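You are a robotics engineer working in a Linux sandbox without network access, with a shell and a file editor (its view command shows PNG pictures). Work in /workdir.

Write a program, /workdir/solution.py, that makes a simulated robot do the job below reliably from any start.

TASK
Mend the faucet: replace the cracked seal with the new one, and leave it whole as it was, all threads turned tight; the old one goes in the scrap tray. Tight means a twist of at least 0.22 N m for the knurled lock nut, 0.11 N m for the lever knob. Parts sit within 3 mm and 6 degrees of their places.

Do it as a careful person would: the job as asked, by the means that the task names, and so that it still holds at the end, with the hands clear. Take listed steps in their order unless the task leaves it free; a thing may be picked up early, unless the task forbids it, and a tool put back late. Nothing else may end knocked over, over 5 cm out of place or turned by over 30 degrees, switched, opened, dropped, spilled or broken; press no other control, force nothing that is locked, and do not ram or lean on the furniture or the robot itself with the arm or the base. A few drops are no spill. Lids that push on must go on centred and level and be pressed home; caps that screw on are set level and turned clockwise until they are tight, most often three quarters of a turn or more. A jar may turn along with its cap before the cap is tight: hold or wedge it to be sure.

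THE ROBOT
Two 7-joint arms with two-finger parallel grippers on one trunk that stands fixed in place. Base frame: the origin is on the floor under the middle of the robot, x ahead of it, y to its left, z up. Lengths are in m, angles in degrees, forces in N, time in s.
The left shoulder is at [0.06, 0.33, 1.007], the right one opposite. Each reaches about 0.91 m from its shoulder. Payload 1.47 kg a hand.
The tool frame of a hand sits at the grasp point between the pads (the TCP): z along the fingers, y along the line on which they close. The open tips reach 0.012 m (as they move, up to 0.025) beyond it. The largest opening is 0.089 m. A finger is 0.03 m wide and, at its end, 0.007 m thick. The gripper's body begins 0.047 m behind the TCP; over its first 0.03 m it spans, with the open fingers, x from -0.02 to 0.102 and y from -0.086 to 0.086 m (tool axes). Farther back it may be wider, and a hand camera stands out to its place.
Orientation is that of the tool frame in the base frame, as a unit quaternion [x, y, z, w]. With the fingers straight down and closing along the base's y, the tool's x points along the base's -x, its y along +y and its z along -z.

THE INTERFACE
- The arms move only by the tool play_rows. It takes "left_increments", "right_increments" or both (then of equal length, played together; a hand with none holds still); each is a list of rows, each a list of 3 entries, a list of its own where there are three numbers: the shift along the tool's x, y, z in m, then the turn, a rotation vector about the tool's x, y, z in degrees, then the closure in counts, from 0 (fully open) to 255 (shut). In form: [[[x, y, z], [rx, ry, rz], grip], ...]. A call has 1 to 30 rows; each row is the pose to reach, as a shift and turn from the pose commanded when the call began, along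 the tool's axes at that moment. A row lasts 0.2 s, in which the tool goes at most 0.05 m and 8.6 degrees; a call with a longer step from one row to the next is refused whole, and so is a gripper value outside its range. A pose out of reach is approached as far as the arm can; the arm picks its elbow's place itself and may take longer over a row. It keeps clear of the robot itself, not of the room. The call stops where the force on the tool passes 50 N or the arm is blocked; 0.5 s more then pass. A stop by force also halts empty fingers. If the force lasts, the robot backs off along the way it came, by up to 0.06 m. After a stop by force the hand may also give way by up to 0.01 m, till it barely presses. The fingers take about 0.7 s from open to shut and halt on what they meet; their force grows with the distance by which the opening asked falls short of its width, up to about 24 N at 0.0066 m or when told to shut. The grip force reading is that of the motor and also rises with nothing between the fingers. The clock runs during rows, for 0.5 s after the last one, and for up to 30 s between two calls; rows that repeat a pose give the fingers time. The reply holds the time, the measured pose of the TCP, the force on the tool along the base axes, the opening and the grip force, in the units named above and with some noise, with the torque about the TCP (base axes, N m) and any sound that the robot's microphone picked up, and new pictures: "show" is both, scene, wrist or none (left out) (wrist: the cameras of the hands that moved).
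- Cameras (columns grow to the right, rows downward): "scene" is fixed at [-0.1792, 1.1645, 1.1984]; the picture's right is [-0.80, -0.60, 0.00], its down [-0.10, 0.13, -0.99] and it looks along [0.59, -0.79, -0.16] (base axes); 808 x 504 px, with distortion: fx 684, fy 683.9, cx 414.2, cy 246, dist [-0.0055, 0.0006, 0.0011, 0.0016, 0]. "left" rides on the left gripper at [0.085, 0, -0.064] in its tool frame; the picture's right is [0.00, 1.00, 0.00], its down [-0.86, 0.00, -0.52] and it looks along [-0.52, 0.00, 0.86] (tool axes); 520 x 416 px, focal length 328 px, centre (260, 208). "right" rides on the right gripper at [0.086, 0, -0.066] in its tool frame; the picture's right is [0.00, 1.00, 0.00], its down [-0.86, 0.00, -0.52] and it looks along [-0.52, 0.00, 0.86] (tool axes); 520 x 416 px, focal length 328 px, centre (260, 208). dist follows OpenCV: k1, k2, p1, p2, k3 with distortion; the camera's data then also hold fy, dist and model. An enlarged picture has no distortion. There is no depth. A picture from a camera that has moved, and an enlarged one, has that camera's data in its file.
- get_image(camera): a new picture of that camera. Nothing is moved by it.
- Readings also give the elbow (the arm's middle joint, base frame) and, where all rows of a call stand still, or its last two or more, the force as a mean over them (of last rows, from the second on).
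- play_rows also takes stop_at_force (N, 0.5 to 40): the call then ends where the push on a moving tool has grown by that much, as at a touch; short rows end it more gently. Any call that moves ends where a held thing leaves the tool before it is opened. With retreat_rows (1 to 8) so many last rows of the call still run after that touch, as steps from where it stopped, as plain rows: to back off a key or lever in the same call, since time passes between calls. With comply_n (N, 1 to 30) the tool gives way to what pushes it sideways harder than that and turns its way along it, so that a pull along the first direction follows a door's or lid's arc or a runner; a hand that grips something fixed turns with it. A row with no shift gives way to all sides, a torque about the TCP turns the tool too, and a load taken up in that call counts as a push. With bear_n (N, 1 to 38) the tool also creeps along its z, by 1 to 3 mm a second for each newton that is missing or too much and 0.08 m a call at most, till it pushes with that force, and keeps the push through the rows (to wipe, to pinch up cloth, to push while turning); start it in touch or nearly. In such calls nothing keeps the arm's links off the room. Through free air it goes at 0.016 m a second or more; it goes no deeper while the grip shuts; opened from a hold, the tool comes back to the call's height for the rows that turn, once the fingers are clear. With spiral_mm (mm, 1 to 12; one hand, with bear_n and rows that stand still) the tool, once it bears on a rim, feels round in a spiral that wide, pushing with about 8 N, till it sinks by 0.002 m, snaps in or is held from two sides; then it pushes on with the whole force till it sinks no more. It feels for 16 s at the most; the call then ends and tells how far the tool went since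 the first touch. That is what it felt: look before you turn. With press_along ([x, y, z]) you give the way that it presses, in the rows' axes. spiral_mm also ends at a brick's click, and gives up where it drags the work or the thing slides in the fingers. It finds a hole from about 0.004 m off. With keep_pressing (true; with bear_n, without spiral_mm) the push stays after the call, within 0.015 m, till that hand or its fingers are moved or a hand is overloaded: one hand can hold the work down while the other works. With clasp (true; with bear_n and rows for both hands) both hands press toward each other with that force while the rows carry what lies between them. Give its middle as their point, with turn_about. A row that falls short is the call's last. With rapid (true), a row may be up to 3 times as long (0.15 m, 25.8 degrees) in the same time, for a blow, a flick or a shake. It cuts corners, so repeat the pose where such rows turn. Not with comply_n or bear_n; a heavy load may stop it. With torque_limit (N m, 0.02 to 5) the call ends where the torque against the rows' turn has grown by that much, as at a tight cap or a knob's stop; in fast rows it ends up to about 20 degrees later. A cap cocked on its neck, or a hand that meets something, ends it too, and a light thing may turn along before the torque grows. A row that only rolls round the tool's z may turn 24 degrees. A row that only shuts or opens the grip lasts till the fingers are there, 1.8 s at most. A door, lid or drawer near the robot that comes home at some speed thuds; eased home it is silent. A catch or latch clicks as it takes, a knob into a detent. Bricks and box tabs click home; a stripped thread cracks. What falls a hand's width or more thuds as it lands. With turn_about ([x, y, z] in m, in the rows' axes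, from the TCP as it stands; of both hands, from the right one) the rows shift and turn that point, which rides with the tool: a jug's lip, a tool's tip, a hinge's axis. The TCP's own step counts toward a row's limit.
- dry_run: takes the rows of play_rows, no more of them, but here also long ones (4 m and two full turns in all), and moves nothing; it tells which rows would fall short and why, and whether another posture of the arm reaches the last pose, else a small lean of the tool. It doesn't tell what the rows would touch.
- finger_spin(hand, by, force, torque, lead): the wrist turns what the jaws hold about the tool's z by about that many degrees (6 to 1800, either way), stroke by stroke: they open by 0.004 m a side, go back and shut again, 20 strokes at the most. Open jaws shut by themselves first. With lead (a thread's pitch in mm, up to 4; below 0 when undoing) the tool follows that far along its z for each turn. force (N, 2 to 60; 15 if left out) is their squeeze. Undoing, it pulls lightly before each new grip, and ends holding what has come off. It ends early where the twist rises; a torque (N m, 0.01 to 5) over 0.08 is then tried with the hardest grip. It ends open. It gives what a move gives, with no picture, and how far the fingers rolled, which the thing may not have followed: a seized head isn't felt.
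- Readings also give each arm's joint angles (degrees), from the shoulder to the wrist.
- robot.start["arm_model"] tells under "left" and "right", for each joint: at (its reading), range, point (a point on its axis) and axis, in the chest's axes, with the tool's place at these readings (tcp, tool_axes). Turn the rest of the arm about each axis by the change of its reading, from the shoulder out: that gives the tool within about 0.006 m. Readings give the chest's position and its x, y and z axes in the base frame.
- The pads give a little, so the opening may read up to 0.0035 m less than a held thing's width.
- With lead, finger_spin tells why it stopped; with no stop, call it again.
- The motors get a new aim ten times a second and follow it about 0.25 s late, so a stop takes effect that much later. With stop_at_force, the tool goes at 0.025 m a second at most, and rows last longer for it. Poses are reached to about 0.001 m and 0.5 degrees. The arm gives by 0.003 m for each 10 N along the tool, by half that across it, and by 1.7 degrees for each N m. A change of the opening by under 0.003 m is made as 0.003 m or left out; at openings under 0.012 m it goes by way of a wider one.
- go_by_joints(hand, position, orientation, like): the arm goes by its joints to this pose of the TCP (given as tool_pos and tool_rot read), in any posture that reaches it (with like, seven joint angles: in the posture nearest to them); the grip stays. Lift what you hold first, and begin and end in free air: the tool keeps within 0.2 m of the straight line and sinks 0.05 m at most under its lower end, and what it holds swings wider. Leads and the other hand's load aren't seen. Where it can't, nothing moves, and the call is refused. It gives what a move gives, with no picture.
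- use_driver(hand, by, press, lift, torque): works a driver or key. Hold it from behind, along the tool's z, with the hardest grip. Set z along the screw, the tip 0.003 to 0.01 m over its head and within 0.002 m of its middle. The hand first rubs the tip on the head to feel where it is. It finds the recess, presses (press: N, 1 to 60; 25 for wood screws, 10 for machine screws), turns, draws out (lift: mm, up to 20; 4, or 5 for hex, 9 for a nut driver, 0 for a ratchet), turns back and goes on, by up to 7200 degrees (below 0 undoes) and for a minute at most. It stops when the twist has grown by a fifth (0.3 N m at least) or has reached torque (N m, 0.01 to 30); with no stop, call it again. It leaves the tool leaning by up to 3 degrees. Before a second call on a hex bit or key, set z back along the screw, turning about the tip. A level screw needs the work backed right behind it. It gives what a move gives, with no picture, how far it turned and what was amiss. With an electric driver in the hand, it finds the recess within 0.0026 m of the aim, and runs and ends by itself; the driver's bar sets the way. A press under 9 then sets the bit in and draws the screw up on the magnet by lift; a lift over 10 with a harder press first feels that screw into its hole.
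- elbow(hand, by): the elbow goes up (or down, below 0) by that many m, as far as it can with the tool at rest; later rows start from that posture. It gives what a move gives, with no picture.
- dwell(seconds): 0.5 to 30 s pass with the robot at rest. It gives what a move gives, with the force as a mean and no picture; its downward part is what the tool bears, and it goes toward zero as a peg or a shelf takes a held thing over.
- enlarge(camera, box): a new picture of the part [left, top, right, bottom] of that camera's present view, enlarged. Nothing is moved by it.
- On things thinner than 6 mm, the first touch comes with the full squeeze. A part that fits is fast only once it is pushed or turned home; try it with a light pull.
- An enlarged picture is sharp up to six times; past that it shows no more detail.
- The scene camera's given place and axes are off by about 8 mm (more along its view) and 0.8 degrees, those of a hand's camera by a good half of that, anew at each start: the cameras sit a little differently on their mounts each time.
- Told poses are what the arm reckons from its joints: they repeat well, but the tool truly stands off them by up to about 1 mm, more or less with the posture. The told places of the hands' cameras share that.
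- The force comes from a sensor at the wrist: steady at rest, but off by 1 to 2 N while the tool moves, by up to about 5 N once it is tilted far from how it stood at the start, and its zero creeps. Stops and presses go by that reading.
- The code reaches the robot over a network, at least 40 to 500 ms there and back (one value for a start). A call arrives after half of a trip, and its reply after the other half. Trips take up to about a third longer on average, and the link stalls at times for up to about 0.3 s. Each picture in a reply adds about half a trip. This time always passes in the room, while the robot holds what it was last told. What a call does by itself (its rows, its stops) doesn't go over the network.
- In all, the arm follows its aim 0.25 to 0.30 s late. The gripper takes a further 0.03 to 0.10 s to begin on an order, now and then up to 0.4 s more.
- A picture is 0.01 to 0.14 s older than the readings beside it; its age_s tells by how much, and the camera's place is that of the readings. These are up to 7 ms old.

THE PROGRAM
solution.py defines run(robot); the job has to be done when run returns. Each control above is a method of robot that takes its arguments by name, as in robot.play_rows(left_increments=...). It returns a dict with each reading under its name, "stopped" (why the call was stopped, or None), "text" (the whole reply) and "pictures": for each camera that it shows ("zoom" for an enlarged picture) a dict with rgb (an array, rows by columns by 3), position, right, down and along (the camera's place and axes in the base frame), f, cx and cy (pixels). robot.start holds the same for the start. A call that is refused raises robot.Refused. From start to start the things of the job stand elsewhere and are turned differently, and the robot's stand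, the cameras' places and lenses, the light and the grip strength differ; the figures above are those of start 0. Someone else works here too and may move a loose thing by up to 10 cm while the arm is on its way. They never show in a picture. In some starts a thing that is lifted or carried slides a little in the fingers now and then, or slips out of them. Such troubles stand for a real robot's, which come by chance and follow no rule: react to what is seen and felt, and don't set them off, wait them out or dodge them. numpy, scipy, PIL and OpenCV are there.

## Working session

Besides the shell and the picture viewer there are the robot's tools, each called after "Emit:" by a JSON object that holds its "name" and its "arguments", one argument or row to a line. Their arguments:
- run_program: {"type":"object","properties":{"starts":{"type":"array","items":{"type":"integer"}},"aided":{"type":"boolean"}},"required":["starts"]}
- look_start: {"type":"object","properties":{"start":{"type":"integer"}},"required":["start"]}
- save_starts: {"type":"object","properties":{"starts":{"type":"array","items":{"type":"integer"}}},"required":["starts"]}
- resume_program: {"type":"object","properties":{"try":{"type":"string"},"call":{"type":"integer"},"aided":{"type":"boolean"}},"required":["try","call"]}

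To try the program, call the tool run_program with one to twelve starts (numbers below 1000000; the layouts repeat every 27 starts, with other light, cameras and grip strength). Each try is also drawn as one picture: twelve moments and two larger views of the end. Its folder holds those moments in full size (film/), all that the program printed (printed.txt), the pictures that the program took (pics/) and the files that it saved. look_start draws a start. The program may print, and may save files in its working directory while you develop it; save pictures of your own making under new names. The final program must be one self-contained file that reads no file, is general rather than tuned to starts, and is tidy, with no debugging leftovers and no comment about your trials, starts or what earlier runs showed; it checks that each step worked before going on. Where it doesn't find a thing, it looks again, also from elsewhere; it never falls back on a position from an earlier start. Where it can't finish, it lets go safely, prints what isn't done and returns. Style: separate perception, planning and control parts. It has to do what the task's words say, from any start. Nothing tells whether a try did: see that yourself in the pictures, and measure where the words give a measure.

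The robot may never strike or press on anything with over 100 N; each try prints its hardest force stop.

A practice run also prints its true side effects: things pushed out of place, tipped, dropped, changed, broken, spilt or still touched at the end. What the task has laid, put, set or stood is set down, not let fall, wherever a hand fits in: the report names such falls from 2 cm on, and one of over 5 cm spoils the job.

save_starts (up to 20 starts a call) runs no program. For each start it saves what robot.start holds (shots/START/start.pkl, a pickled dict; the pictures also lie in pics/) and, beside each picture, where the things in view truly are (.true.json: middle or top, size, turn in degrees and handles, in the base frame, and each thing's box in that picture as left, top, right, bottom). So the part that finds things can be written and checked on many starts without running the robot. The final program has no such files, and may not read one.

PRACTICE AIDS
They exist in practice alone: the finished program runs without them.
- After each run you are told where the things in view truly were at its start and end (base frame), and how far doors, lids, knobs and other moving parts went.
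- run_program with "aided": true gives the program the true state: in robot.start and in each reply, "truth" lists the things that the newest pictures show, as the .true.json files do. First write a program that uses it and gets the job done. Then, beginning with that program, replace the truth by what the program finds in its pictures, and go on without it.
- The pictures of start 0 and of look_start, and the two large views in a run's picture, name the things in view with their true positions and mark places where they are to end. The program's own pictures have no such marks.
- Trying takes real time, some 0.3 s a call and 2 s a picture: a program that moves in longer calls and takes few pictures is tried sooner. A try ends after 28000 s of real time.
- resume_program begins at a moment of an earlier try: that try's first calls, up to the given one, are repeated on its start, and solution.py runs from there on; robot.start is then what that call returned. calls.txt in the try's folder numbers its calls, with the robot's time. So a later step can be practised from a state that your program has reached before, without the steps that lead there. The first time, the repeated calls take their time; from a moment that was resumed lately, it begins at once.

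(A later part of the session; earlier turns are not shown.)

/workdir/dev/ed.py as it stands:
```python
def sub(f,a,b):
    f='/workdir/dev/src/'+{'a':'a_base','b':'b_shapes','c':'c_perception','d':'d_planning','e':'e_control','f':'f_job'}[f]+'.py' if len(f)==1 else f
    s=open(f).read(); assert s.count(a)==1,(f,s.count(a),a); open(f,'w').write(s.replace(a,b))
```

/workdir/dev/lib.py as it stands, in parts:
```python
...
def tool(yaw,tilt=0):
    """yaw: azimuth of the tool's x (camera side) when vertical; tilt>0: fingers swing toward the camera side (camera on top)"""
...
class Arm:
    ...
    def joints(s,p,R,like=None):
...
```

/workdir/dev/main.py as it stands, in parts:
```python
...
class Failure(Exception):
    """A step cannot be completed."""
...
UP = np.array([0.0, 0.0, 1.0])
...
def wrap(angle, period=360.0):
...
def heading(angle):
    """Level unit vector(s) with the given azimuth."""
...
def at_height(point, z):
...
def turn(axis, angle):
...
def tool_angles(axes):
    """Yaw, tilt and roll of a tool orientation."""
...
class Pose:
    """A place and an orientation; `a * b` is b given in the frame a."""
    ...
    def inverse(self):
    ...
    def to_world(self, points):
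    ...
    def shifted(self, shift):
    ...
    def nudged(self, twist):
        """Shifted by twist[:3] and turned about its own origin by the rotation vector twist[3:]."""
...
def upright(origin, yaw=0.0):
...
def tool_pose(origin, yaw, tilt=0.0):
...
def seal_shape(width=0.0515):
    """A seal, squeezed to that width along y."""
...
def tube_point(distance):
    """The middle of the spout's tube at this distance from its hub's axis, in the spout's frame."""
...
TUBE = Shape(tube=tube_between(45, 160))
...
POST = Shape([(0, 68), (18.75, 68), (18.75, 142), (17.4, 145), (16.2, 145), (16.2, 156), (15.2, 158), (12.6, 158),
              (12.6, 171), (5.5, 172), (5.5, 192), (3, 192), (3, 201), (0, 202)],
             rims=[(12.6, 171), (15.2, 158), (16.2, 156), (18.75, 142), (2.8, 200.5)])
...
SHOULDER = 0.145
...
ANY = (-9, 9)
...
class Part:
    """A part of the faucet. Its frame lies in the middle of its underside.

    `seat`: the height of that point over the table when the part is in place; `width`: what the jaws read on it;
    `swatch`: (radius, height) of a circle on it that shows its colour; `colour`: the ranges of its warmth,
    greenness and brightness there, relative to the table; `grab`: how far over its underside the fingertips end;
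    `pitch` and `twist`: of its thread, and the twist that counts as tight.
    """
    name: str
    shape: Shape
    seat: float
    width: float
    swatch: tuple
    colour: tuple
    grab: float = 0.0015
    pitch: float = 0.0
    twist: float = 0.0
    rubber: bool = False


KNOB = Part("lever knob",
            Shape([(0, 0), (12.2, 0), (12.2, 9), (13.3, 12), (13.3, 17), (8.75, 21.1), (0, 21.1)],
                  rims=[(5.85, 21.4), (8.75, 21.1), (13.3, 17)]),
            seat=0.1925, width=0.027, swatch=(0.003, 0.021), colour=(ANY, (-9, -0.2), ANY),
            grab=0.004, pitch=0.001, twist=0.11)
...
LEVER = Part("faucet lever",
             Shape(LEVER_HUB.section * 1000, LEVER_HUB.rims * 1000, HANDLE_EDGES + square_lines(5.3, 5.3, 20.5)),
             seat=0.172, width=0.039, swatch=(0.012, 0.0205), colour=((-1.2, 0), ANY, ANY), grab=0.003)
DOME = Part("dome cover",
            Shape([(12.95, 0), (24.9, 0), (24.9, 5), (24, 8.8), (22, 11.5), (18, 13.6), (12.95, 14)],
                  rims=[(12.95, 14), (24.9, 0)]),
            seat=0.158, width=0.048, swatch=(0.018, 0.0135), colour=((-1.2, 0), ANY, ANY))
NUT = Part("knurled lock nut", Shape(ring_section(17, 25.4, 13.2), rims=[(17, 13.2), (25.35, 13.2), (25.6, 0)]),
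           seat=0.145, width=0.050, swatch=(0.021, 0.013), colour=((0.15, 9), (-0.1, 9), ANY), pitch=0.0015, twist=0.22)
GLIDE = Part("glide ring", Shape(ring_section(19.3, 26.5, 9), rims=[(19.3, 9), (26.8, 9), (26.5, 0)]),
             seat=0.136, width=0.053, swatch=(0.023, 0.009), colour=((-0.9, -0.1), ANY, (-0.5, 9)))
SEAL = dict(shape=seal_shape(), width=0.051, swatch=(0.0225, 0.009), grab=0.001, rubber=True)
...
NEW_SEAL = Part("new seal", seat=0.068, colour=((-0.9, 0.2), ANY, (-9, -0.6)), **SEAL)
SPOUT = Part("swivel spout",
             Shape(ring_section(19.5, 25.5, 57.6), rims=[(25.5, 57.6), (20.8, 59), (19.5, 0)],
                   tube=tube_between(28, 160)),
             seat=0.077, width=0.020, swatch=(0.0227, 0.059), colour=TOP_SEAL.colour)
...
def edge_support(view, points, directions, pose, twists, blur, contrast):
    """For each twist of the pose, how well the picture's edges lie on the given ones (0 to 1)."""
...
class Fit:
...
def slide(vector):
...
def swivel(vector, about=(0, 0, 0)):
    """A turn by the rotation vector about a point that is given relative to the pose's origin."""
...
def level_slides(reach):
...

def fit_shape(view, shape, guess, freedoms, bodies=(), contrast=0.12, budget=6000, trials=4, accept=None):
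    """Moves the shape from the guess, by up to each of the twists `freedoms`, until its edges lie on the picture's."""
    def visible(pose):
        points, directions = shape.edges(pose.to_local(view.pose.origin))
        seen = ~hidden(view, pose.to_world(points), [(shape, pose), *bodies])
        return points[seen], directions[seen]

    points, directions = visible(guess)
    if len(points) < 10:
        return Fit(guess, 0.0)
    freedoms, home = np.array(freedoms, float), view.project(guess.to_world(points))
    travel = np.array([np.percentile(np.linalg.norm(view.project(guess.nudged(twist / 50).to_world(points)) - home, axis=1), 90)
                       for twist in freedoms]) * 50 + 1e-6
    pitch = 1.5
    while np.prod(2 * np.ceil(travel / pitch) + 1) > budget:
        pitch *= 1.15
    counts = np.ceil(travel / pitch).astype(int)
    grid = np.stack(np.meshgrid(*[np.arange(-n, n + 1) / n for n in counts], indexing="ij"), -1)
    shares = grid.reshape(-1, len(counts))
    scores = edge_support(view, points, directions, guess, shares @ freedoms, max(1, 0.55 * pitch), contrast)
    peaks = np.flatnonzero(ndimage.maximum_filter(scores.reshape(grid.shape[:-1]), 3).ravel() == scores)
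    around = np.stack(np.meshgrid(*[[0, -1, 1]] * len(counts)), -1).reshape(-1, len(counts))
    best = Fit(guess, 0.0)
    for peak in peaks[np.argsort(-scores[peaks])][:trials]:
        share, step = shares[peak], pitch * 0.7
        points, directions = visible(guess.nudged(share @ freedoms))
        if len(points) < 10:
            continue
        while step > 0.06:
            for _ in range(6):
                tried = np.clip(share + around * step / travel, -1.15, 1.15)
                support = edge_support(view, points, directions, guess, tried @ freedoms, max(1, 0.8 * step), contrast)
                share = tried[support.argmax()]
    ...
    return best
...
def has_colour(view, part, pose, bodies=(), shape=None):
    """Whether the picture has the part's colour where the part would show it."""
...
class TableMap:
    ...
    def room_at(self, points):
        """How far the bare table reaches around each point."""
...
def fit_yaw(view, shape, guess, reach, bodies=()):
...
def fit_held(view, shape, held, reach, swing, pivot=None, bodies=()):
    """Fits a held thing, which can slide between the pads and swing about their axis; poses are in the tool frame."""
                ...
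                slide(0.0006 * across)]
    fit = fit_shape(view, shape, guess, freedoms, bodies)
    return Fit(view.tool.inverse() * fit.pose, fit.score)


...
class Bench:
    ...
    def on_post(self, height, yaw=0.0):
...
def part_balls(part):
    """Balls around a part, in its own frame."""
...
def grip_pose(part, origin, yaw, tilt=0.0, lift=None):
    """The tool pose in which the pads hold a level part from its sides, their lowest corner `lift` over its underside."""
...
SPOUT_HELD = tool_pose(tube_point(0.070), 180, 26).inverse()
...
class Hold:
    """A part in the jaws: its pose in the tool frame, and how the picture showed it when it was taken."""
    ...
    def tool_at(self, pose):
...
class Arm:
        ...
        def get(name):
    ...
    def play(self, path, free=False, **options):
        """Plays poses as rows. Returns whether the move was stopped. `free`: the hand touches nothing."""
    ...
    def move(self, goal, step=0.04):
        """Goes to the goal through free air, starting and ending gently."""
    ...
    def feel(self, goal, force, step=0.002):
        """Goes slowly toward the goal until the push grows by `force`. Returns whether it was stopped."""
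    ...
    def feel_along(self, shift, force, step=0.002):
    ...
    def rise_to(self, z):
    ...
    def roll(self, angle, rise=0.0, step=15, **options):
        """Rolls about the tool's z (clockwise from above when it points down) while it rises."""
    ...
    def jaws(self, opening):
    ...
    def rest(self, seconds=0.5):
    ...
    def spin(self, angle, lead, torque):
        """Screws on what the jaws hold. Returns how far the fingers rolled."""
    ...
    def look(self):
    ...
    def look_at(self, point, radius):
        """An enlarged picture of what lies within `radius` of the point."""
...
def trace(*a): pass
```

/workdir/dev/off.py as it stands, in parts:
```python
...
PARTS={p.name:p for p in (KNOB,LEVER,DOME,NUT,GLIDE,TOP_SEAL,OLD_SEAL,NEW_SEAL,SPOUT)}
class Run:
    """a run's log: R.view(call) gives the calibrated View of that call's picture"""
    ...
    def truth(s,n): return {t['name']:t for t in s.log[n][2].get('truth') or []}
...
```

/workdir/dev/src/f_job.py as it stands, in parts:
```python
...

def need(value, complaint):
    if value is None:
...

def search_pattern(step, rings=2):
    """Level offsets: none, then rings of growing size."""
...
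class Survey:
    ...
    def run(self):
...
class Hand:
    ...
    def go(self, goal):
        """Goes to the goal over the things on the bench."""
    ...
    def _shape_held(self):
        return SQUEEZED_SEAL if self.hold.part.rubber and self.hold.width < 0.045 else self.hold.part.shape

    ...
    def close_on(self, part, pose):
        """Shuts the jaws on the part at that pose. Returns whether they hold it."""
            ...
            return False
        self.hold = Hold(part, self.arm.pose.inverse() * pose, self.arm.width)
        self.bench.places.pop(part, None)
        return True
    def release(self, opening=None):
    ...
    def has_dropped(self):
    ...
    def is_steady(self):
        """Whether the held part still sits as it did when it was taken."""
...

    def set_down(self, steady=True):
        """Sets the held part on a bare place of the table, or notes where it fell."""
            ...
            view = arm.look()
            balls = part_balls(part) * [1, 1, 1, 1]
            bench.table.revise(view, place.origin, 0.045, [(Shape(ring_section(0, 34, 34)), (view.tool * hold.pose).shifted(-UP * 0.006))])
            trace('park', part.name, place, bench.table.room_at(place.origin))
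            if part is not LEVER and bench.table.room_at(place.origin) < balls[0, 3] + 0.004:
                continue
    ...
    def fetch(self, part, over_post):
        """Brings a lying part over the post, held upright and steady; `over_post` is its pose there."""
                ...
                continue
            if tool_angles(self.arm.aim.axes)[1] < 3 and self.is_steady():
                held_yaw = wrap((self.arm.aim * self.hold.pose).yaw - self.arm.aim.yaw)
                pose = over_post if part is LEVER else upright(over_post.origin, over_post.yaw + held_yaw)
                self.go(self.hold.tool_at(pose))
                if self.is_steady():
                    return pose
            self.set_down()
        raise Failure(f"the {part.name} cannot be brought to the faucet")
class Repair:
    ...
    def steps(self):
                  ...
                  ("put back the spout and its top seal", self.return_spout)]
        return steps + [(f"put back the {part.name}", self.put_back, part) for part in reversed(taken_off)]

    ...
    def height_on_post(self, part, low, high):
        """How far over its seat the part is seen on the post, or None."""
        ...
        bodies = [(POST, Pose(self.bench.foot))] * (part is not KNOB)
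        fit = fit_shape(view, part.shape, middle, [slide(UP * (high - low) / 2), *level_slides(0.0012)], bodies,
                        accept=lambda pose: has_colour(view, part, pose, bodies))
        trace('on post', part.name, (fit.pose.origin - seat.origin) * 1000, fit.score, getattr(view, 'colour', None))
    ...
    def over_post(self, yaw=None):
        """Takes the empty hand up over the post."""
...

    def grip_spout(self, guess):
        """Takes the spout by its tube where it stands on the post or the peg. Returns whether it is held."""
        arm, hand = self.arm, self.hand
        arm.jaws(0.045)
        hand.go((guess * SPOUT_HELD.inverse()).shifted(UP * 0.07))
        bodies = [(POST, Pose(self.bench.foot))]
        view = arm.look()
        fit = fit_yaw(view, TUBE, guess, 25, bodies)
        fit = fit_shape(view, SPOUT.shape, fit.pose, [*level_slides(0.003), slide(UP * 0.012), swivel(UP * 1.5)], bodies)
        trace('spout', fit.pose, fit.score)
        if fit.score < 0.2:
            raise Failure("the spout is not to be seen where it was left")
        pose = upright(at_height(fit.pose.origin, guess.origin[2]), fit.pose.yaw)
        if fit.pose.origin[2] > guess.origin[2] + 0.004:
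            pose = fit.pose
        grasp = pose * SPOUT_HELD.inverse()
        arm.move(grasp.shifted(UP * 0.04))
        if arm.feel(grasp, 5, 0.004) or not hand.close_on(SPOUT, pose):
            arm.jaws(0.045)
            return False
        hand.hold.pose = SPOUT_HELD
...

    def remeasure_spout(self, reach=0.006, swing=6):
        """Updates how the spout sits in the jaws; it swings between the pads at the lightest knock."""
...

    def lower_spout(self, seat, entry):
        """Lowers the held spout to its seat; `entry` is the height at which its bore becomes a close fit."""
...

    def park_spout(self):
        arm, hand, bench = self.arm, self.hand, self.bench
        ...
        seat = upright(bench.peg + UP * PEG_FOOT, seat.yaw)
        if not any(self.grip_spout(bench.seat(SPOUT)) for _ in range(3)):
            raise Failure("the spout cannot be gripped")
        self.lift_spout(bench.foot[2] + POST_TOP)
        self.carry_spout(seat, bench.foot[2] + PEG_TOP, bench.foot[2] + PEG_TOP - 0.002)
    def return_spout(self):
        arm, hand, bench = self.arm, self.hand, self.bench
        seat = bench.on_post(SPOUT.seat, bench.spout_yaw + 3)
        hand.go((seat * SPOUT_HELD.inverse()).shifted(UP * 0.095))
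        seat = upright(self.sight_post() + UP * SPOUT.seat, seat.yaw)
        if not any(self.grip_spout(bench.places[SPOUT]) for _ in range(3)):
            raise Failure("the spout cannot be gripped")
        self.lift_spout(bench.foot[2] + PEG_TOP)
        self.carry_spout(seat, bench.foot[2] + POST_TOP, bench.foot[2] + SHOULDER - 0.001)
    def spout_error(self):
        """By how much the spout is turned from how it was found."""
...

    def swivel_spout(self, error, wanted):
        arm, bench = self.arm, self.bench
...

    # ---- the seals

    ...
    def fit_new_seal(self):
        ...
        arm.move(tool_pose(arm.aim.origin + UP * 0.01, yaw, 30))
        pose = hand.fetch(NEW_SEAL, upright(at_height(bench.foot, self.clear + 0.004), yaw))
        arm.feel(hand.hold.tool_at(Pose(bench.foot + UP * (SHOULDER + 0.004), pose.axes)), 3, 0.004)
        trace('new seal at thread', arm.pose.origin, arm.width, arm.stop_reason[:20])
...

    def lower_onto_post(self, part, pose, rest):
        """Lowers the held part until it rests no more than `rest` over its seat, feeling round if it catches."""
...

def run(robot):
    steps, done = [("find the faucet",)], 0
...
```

```bash
cd /workdir/dev; python3 - <<'E'
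from ed import sub
sub('b','rims=[(25.5, 57.6), (20.8, 59), (19.5, 0)]','rims=[(25.7, 57.6), (19.6, 57.6), (19.6, 50.5), (19.6, 0)]')
sub('c','''budget=6000, trials=4, accept=None):
    """Moves the shape from the guess, by up to each of the twists `freedoms`, until its edges lie on the picture's."""
    def visible(pose):''','''budget=6000, trials=4, accept=None, costs=None):
    """Moves the shape from the guess, by up to each of the twists `freedoms`, until its edges lie on the picture's.

    `costs` are taken off the score for the full use of each freedom; `accept` can turn down a pose.
    """
    def scores_of(shares, blur):
        support = edge_support(view, points, directions, guess, shares @ freedoms, max(1, blur), contrast)
        return support if costs is None else support - np.abs(shares) @ costs

    def visible(pose):''')
sub('c','scores = edge_support(view, points, directions, guess, shares @ freedoms, max(1, 0.55 * pitch), contrast)','scores = scores_of(shares, 0.55 * pitch)')
sub('c','support = edge_support(view, points, directions, guess, tried @ freedoms, max(1, 0.8 * step), contrast)','support = scores_of(tried, 0.8 * step)')
sub('c','''    fit = fit_shape(view, shape, guess, freedoms, bodies)
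    return Fit(view.tool.inverse()''','''    cost = min(0.06, 10 * reach)
    fit = fit_shape(view, shape, guess, freedoms, bodies, costs=[cost, cost, 0.02, 0])
    return Fit(view.tool.inverse()''')
sub('f','''return SQUEEZED_SEAL if self.hold.part.rubber and self.hold.width < 0.045 else self.hold.part.shape''','''return seal_shape(self.arm.width) if self.hold.part.rubber else self.hold.part.shape''')
sub('f','''        self.hold = Hold(part, self.arm.pose.inverse() * pose, self.arm.width)
''','''        if part not in (LEVER, SPOUT):
            pose = upright(pose.origin, tool_angles(self.arm.pose.axes)[0])
        self.hold = Hold(part, self.arm.pose.inverse() * pose, self.arm.width)
''')
sub('f','''            if tool_angles(self.arm.aim.axes)[1] < 3 and self.is_steady():
                held_yaw = wrap((self.arm.aim * self.hold.pose).yaw - self.arm.aim.yaw)
                pose = over_post if part is LEVER else upright(over_post.origin, over_post.yaw + held_yaw)
                self.go(self.hold.tool_at(pose))
                if self.is_steady():
                    return pose
''','''            if tool_angles(self.arm.aim.axes)[1] < 3 and self.is_steady():
                self.go(self.hold.tool_at(over_post))
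                if self.is_steady():
                    return
''')
sub('f','''        pose = hand.fetch(NEW_SEAL, upright(at_height(bench.foot, self.clear + 0.004), yaw))
        arm.feel(hand.hold.tool_at(Pose(bench.foot + UP * (SHOULDER + 0.004), pose.axes)), 3, 0.004)''','''        hand.fetch(NEW_SEAL, upright(at_height(bench.foot, self.clear + 0.004), yaw))
        arm.feel(hand.hold.tool_at(bench.on_post(SHOULDER + 0.004, yaw)), 3, 0.004)''')
sub('f',"            balls = part_balls(part) * [1, 1, 1, 1]\n","")
sub('f',"bench.table.room_at(place.origin) < balls[0, 3] + 0.004","bench.table.room_at(place.origin) < part.shape.radius + 0.006")
sub('f','def set_down(self, steady=True):','def set_down(self):')
# spout lowering
s=open('src/f_job.py').read()
a=s.index('    def lower_spout('); b=s.index('    def park_spout(')
s=s[:a]+'''    def enter_spout(self, seat, entry):
        """Lowers the held spout until its bore, a close fit from the height `entry` down, is on the post or peg."""
        arm, hand = self.arm, self.hand
        leaning = seat.nudged(swivel(0.5 * np.cross(heading(seat.yaw), UP)))

        def tool_for(z, offset):
            return hand.hold.tool_at(Pose(at_height(seat.origin + turn("z", seat.yaw) @ offset, z), leaning.axes))

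        for offset in search_pattern(0.0007) * 2:
            for _ in range(5):
                self.remeasure_spout()
                z = (arm.pose * hand.hold.pose).origin[2]
                if z < entry + 0.008:
                    break
                arm.move(tool_for(z, offset))
                arm.feel(tool_for(entry + 0.004, offset), 3, 0.004)
            arm.move(tool_for(entry + 0.003, offset))
            arm.feel(tool_for(entry - 0.012, offset), 3.5, 0.001)
            z = (arm.pose * hand.hold.pose).origin[2]
            trace('enter spout', z - entry, offset * 1000, arm.force)
            if z < entry - 0.006:
                return
            arm.rise_to(arm.aim.origin[2] + entry + 0.004 - z)
        raise Failure("the spout does not go on")

    def seat_spout(self, seat):
        """Pushes the entered spout down; where it sticks, eases the side load and lifts its tube a little."""
        arm, hand = self.arm, self.hand
        arm.rest()
        free = arm.force
        for _ in range(6):
            hub = arm.aim * hand.hold.pose
            arm.feel_along(UP * (seat.origin[2] - 0.002 - hub.origin[2]), 7, 0.0025)
            hub = arm.pose * hand.hold.pose
            trace('seat spout', hub.origin[2] - seat.origin[2], arm.force - free)
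            if hub.origin[2] < seat.origin[2] + 0.002:
                return
            ease = 0.00025 * (arm.force - free) * [1, 1, 0] + UP * 0.001
            tube_up = swivel(0.7 * np.cross(heading(seat.yaw), UP), hub.to_world([0, 0, 0.02]) - arm.aim.origin)
            arm.play([arm.aim.nudged(tube_up).shifted(ease)] * 2)

    def spout_height(self, seat):
        """How far over its seat the spout is seen, from the hand's place over its tube."""
        view = self.arm.look_at(seat.origin + UP * 0.065, 0.045)
        bodies = [(POST, Pose(self.bench.foot))]
        fit = fit_shape(view, SPOUT.shape, seat.shifted(UP * 0.025), [slide(UP * 0.03), *level_slides(0.001)], bodies,
                        accept=lambda pose: has_colour(view, SPOUT, pose, bodies))
        trace('spout height', (fit.pose.origin - seat.origin) * 1000, fit.score)
        if fit.score < 0.2:
            raise Failure("the spout with its top seal is not to be seen")
        return fit.pose.origin[2] - seat.origin[2]

    def carry_spout(self, seat, top, entry):
        """Carries the held spout to the seat, lowers it there and lets go."""
        arm, hand = self.arm, self.hand
        hand.go(hand.hold.tool_at(Pose(at_height(seat.origin, top + 0.02), seat.axes)))
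        self.enter_spout(seat, entry)
        for _ in range(4):
            self.seat_spout(seat)
            hand.release(0.045)
            self.bench.places[SPOUT] = seat
            arm.rise_to(arm.aim.origin[2] + 0.07)
            height = self.spout_height(seat)
            if height < 0.004:
                return
            self.grip_spout(seat.shifted(UP * height))
        raise Failure("the spout does not go down to its seat")

'''+s[b:]
a=s.index('    def grip_spout('); b=s.index('    def remeasure_spout(')
s=s[:a]+'''    def grip_spout(self, guess):
        """Takes the spout by its tube where it stands on the post or the peg."""
        arm, hand = self.arm, self.hand
        bodies = [(POST, Pose(self.bench.foot))]
        for _ in range(3):
            arm.jaws(0.045)
            hand.go((guess * SPOUT_HELD.inverse()).shifted(UP * 0.07))
            fit = fit_yaw(arm.look(), TUBE, guess, 25, bodies)
            trace('spout', fit.pose, fit.score)
            if fit.score < 0.2:
                raise Failure("the spout is not to be seen where it was left")
            guess = fit.pose
            grasp = guess * SPOUT_HELD.inverse()
            arm.move(grasp.shifted(UP * 0.04))
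            if not arm.feel(grasp, 5, 0.004) and hand.close_on(SPOUT, guess):
                hand.hold.pose = SPOUT_HELD
                return
        raise Failure("the spout cannot be gripped")

'''+s[b:]
s=s.replace('''        if not any(self.grip_spout(bench.seat(SPOUT)) for _ in range(3)):
            raise Failure("the spout cannot be gripped")
''','''        self.grip_spout(bench.seat(SPOUT))
''').replace('''        if not any(self.grip_spout(bench.places[SPOUT]) for _ in range(3)):
            raise Failure("the spout cannot be gripped")
''','''        self.grip_spout(bench.places[SPOUT])
''').replace('bench.spout_yaw + 3)','bench.spout_yaw + DRAG)')
a=s.index('    def lower_onto_post('); b=s.index('def run(robot)')
s=s[:a]+'''    def lower_onto_post(self, part, yaw, rest):
        """Lowers the held part until it is `rest` over its seat, feeling round where it catches."""
        arm, hand = self.arm, self.hand
        seat = self.bench.seat(part).origin
        for offset in search_pattern(0.0007):
            goal = hand.hold.tool_at(upright(seat + offset, yaw))
            arm.move(Pose(at_height(goal.origin, arm.aim.origin[2]), goal.axes))
            arm.feel(goal.shifted(-UP * 0.003), 4, 0.0025)
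            if rest + 0.002 < arm.pose.origin[2] - goal.origin[2] < part.catch - 0.002:
                arm.feel_along(-UP * (arm.pose.origin[2] - goal.origin[2] + 0.002), 10, 0.002)
            height = arm.pose.origin[2] - goal.origin[2]
            trace('lowered', part.name, offset * 1000, height * 1000, arm.force)
            if hand.has_dropped():
                return False
            if height < rest + 0.002:
                return True
            arm.rise_to(arm.aim.origin[2] + 0.003)
        return False

    def bears_twist(self, part):
        """Whether the part holds out against well over its twist; the pads may first slide to its flats."""
        arm, hand, seat = self.arm, self.hand, self.bench.seat(part)
        arm.move(grip_pose(part, seat.origin, self.outward + 30))
        arm.rest()
        zero, twists = arm.torque[2], [0.0]
        if not hand.close_on(part, seat):
            raise Failure(f"the {part.name} cannot be gripped")
        while len(twists) < 55 and twists[-1] < 1.4 * part.twist:
            arm.roll(0.6)
            moving = arm.torque[2]
            arm.rest()
            twists.append(min(moving, arm.torque[2]) - zero)
        trace('twists', np.round(twists, 2))
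        hand.release()
        return twists[-1] >= 1.4 * part.twist

    def screw_down(self, part, height):
        """Screws on the part, which is `height` over its seat, until it is tight."""
        arm, seat = self.arm, self.bench.seat(part)
        self.hand.hold = None
        for _ in range(7):
            rolled = arm.spin(720, part.pitch, 1.4 * part.twist)
            tight = bool(arm.stop_reason)
            height = max(0.0, height - rolled / 360 * part.pitch)
            trace('spin', rolled, height * 1000, arm.pose.origin, arm.joints[6], arm.stop_reason)
            arm.jaws(part.width + 0.013)
            arm.roll(wrap(tool_angles(arm.aim.axes)[0] - self.outward) - 30, step=20, free=True)
            arm.move(grip_pose(part, seat.origin + UP * height, self.outward + 30))
            if tight and self.bears_twist(part):
                return
        raise Failure(f"the {part.name} does not get tight")

    def put_back(self, part):
        arm, hand, bench = self.arm, self.hand, self.bench
        yaw = bench.lever_yaw if part is LEVER else self.outward + 30 * bool(part.pitch)
        for _ in range(4):
            hand.fetch(part, upright(at_height(bench.foot, self.clear), yaw))
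            if self.lower_onto_post(part, yaw, TURNS * part.pitch):
                break
            arm.rise_to(self.clear + 0.03)
            hand.set_down()
        else:
            raise Failure(f"the {part.name} does not go on")
        if part.pitch:
            self.screw_down(part, TURNS * part.pitch)
        else:
            hand.release()
        bench.places[part] = bench.seat(part)
        self.over_post(yaw if part is LEVER else None)
        self.height_on_post(part, -0.003, 0.01)

    def lock_spout(self):
        """Puts back the lock nut so that it locks the spout turned as it was found."""
        arm, hand, seat = self.arm, self.hand, self.bench.seat(NUT)
        self.swivel_spout(DRAG)
        self.put_back(NUT)
        for _ in range(2):
            if abs(self.spout_error()) < 1.6:
                return
            arm.jaws(NUT.width + 0.013)
            self.over_post(self.outward - 90)
            arm.feel(grip_pose(NUT, seat.origin, self.outward - 90), 8, 0.004)
            if hand.close_on(NUT, seat):
                arm.roll(-180, NUT.pitch / 2)
                hand.release()
                self.over_post()
                self.swivel_spout(DRAG)
                arm.jaws(NUT.width + 0.013)
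                self.over_post()
                arm.feel(grip_pose(NUT, seat.origin, self.outward), 8, 0.004)
                self.screw_down(NUT, NUT.pitch / 2)
                self.bench.places[NUT] = seat
                self.over_post()


'''+s[b:]
a=s.index('    def swivel_spout('); b=s.index('    # ---- the seals')
s=s[:a]+'''    def swivel_spout(self, wanted):
        """Swivels the loose spout until it is turned by `wanted` from how it was found."""
        arm, bench = self.arm, self.bench
        held = tool_pose(tube_point(0.11), 180, 22).inverse()
        for _ in range(3):
            error = self.spout_error()
            if abs(error - wanted) < 1:
                return
            grasps = [bench.on_post(SPOUT.seat, bench.spout_yaw + angle) * held.inverse()
                      for angle in np.linspace(error, wanted, 3 + int(abs(error - wanted)))]
            arm.jaws(0.045)
            self.hand.go(grasps[0].shifted(UP * 0.04))
            if not arm.feel(grasps[0], 5, 0.004):
                arm.jaws(0)
                arm.play(grasps[1:], stop_at_force=8)
            arm.jaws(0.045)
            arm.rise_to(arm.aim.origin[2] + 0.07)

'''+s[b:]
s=s.replace('''        return steps + [(f"put back the {part.name}", self.put_back, part) for part in reversed(taken_off)]''','''        steps += [("put back the glide ring", self.put_back, GLIDE), ("put back the knurled lock nut", self.lock_spout)]
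        return steps + [(f"put back the {part.name}", self.put_back, part) for part in (DOME, LEVER, KNOB)]''')
s=s.replace('''def need(value''','''TURNS = 6  # of both threads
DRAG = 1.3  # how far the lock nut takes the spout along as it gets tight


def need(value''')
s=s.replace("[slide(UP * (high - low) / 2), *level_slides(0.0012)], bodies,\n","[slide(UP * (high - low) / 2), *level_slides(0.001)], bodies, costs=[0, 0.03, 0.03],\n")
open('src/f_job.py','w').write(s)
sub('b','''    pitch: float = 0.0''','''    catch: float = 0.0
    pitch: float = 0.0''')
sub('b','''colour=((-1.2, 0), ANY, ANY), grab=0.003)''','''colour=((-1.2, 0), ANY, ANY), grab=0.003, catch=0.018)''')
sub('b','''swatch=(0.018, 0.0135), colour=((-1.2, 0), ANY, ANY))''','''swatch=(0.018, 0.0135), colour=((-1.2, 0), ANY, ANY), catch=0.012)''')
sub('b','''colour=((-0.9, -0.1), ANY, (-0.5, 9)))''','''colour=((-0.9, -0.1), ANY, (-0.5, 9)), catch=0.007)''')
E
python3 build.py; cat > t1.py <<'E'
from off import *
runs=[Run('039_start6'),Run('039_start3'),Run('039_start1')]
for R in runs:
    txt=open(R.dir+'/trace.txt').read(); last=None; out=[]
    for m in re.finditer(r'\[(\d+) \d+s\] (held|grip) ([a-z ]+) (?:\[(.*?)\])?',txt):
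        part=PARTS[m[3]]; n=int(m[1])
        if part is SPOUT: continue
        if m[2]=='grip': last=None; continue
        v=R.view(n); t=R.truth(n).get(part.name)
        if last is None:
            if t is None or part is LEVER: continue
            g=v.tool.inverse()*upright(np.array(t['centre'])-UP*t['size'][2]/2,tool_angles(v.tool.axes)[0]); g.origin[1]=0
        f=fit_held(v,seal_shape(v.opening) if part.rubber else part.shape,g,.004,5,None,[(POST,Pose(R.foot))])
        if last is None: last=f; out.append(f'\n{part.name[:10]} {n} {f.score:.2f} {((f.pose.origin-g.origin)*1000).round(1)}')
        else: c=last.pose.inverse()*f.pose; out.append(f'| {np.linalg.norm(c.origin)*1000:.1f}mm {c.lean:.1f}d {f.score:.2f}')
    print(*out)
E
time python3 t1.py
```

```text
lines 1933

lever knob 114 0.50 [-0.1  0.  -0.1] | 0.1mm 0.5d 0.51 
dome cover 164 0.64 [-0.7 -0.1 -0.1] | 0.8mm 0.7d 0.60 
knurled lo 262 0.67 [ 0.3 -0.  -0.1] | 0.2mm 0.0d 0.70 
glide ring 288 0.48 [-0.3 -0.1 -0.3] | 0.2mm 0.2d 0.39 
new seal 426 0.47 [ 0.9 -0.1 -1.4] | 0.9mm 0.7d 0.63 
new seal 453 0.52 [ 1.5 -0.1 -2.9] | 1.1mm 0.7d 0.65 
new seal 477 0.52 [ 1.5 -0.1 -2.7] | 0.4mm 0.2d 0.66 | 0.1mm 0.0d 0.63 
new seal 511 0.52 [ 2.1 -0.1 -2.8] | 0.9mm 0.4d 0.65 | 4.9mm 0.4d 0.66 
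new seal 551 0.51 [ 1.1 -0.1 -2.2] | 0.8mm 0.4d 0.66 | 0.6mm 0.4d 0.64 
new seal 568 0.65 [ 1.  -0.2 -0.7] 
glide ring 631 0.63 [-0.1  0.   0.5] | 0.4mm 0.1d 0.46 | 0.4mm 0.1d 0.41 
knurled lo 662 0.63 [-0.1  0.1 -0.1] | 0.0mm 0.0d 0.67 | 0.2mm 0.3d 0.55 
dome cover 726 0.61 [-0.2 -0.1 -0.9] | 0.5mm 0.8d 0.62 | 0.6mm 1.6d 0.59 
lever knob 790 0.54 [-0.4 -0.1 -0. ] | 0.6mm 0.3d 0.55 | 0.8mm 0.2d 0.47

lever knob 84 0.57 [ 0.2 -0.1  0.4] 
lever knob 134 0.56 [ 0.5 -0.1  0.8] | 0.2mm 0.3d 0.56 
dome cover 185 0.71 [-0.6 -0.1  0.1] | 0.0mm 0.3d 0.57 
knurled lo 292 0.60 [ 1.5 -0.1 -0.5] | 0.4mm 0.2d 0.63 
glide ring 315 0.53 [-0.5 -0.   0.6] | 0.1mm 0.1d 0.44 
new seal 427 0.69 [ 0.7 -0.1 -0.8] 
new seal 450 0.68 [ 0.  -0.1  0. ] | 0.1mm 0.1d 0.73 | 0.1mm 0.1d 0.71 
new seal 468 0.71 [ 1.6 -0.1  1.1] 
glide ring 527 0.64 [ 0.1 -0.1  1. ] | 0.5mm 0.3d 0.41 | 0.3mm 0.3d 0.41 
knurled lo 564 0.65 [-0.1 -0.1  0.6] | 0.3mm 0.2d 0.62 | 0.3mm 0.3d 0.64 
dome cover 644 0.64 [-0.3 -0.2 -0.2] | 0.5mm 0.1d 0.59 | 0.5mm 0.6d 0.58 
lever knob 756 0.52 [-0.9 -0.2  0.5] | 0.1mm 0.3d 0.50 | 0.3mm 0.2d 0.57 
lever knob 788 0.53 [-0.4 -0.1  0.1] | 0.9mm 0.5d 0.51 
lever knob 813 0.53 [ 0.  -0.1  0.4] | 0.2mm 0.1d 0.51 
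lever knob 835 0.53 [-0.7 -0.2  0.2] | 0.4mm 0.2d 0.51 
lever knob 859 0.52 [-0.5 -0.2  0.3] | 0.4mm 0.2d 0.49 
lever knob 881 0.54 [-0.2 -0.1  0.2] | 0.8mm 0.3d 0.50 | 0.4mm 0.2d 0.57 
lever knob 916 0.55 [-0.2 -0.1  0.4] | 0.7mm 0.1d 0.52 | 0.6mm 0.2d 0.58

lever knob 54 0.41 [-0.6 -0.4 -0.6] 
lever knob 75 0.42 [-1.3 -0.4  0.2] 
lever knob 139 0.44 [-0.4 -0.3 -0.4] | 0.1mm 0.2d 0.45 
dome cover 191 0.67 [ 0.3 -0.2  0.3] | 0.9mm 0.8d 0.61 
knurled lo 237 0.67 [-0.2 -0.3 -1.1] 
knurled lo 306 0.70 [-0.3 -0.3 -0.3] | 0.1mm 0.1d 0.77 
glide ring 333 0.49 [ 0.1 -0.5 -0.2] | 0.3mm 0.0d 0.42 
new seal 457 0.50 [ 2.8 -0.4 -2.6] | 0.3mm 0.1d 0.61 | 0.2mm 0.2d 0.65 
new seal 493 0.52 [ 2.6 -0.4 -2.6] | 0.6mm 0.0d 0.60 
new seal 517 0.52 [ 2.9 -0.4 -1.9] | 1.0mm 0.8d 0.62 
new seal 540 0.52 [ 3.1 -0.4 -1.8] | 0.5mm 0.6d 0.62 | 0.1mm 0.3d 0.63 
new seal 558 0.64 [ 1.1 -0.4 -1. ] | 0.1mm 0.3d 0.64 | 0.2mm 0.3d 0.63 | 0.1mm 0.3d 0.63 | 0.3mm 0.3d 0.63 | 0.1mm 0.4d 0.63 | 0.2mm 0.4d 0.65 | 0.5mm 0.0d 0.64 | 0.6mm 0.3d 0.65 | 0.2mm 0.2d 0.65 | 0.6mm 0.3d 0.62 | 0.1mm 0.4d 0.67 | 0.6mm 0.3d 0.63
real	0m25.567s
user	0m23.974s
sys	0m1.879s
```

```bash
cd /workdir; ls; ls dev dev/src; wc -l solution.py dev/src/*
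```

```text
dev
pics
runs
shots
solution.py
start0
dev:
__pycache__
build.py
ed.py
harness.py
job_collect.py
k1.py
kin.py
lib.py
m.png
main.py
mont.py
mount3.pkl
mount6.pkl
mount7.pkl
off.py
peg.py
side.py
src
t1.py
t_cal.py
t_cal2.py
t_kin.py
t_plan.py
t_reach.py
t_rim.py
t_side.py
t_slab.py
t_sur.py
t_wood.py

dev/src:
a_base.py
b_shapes.py
c_perception.py
d_planning.py
e_control.py
f_job.py
  1933 solution.py
   121 dev/src/a_base.py
   162 dev/src/b_shapes.py
   400 dev/src/c_perception.py
   301 dev/src/d_planning.py
   130 dev/src/e_control.py
   773 dev/src/f_job.py
  3820 total
```

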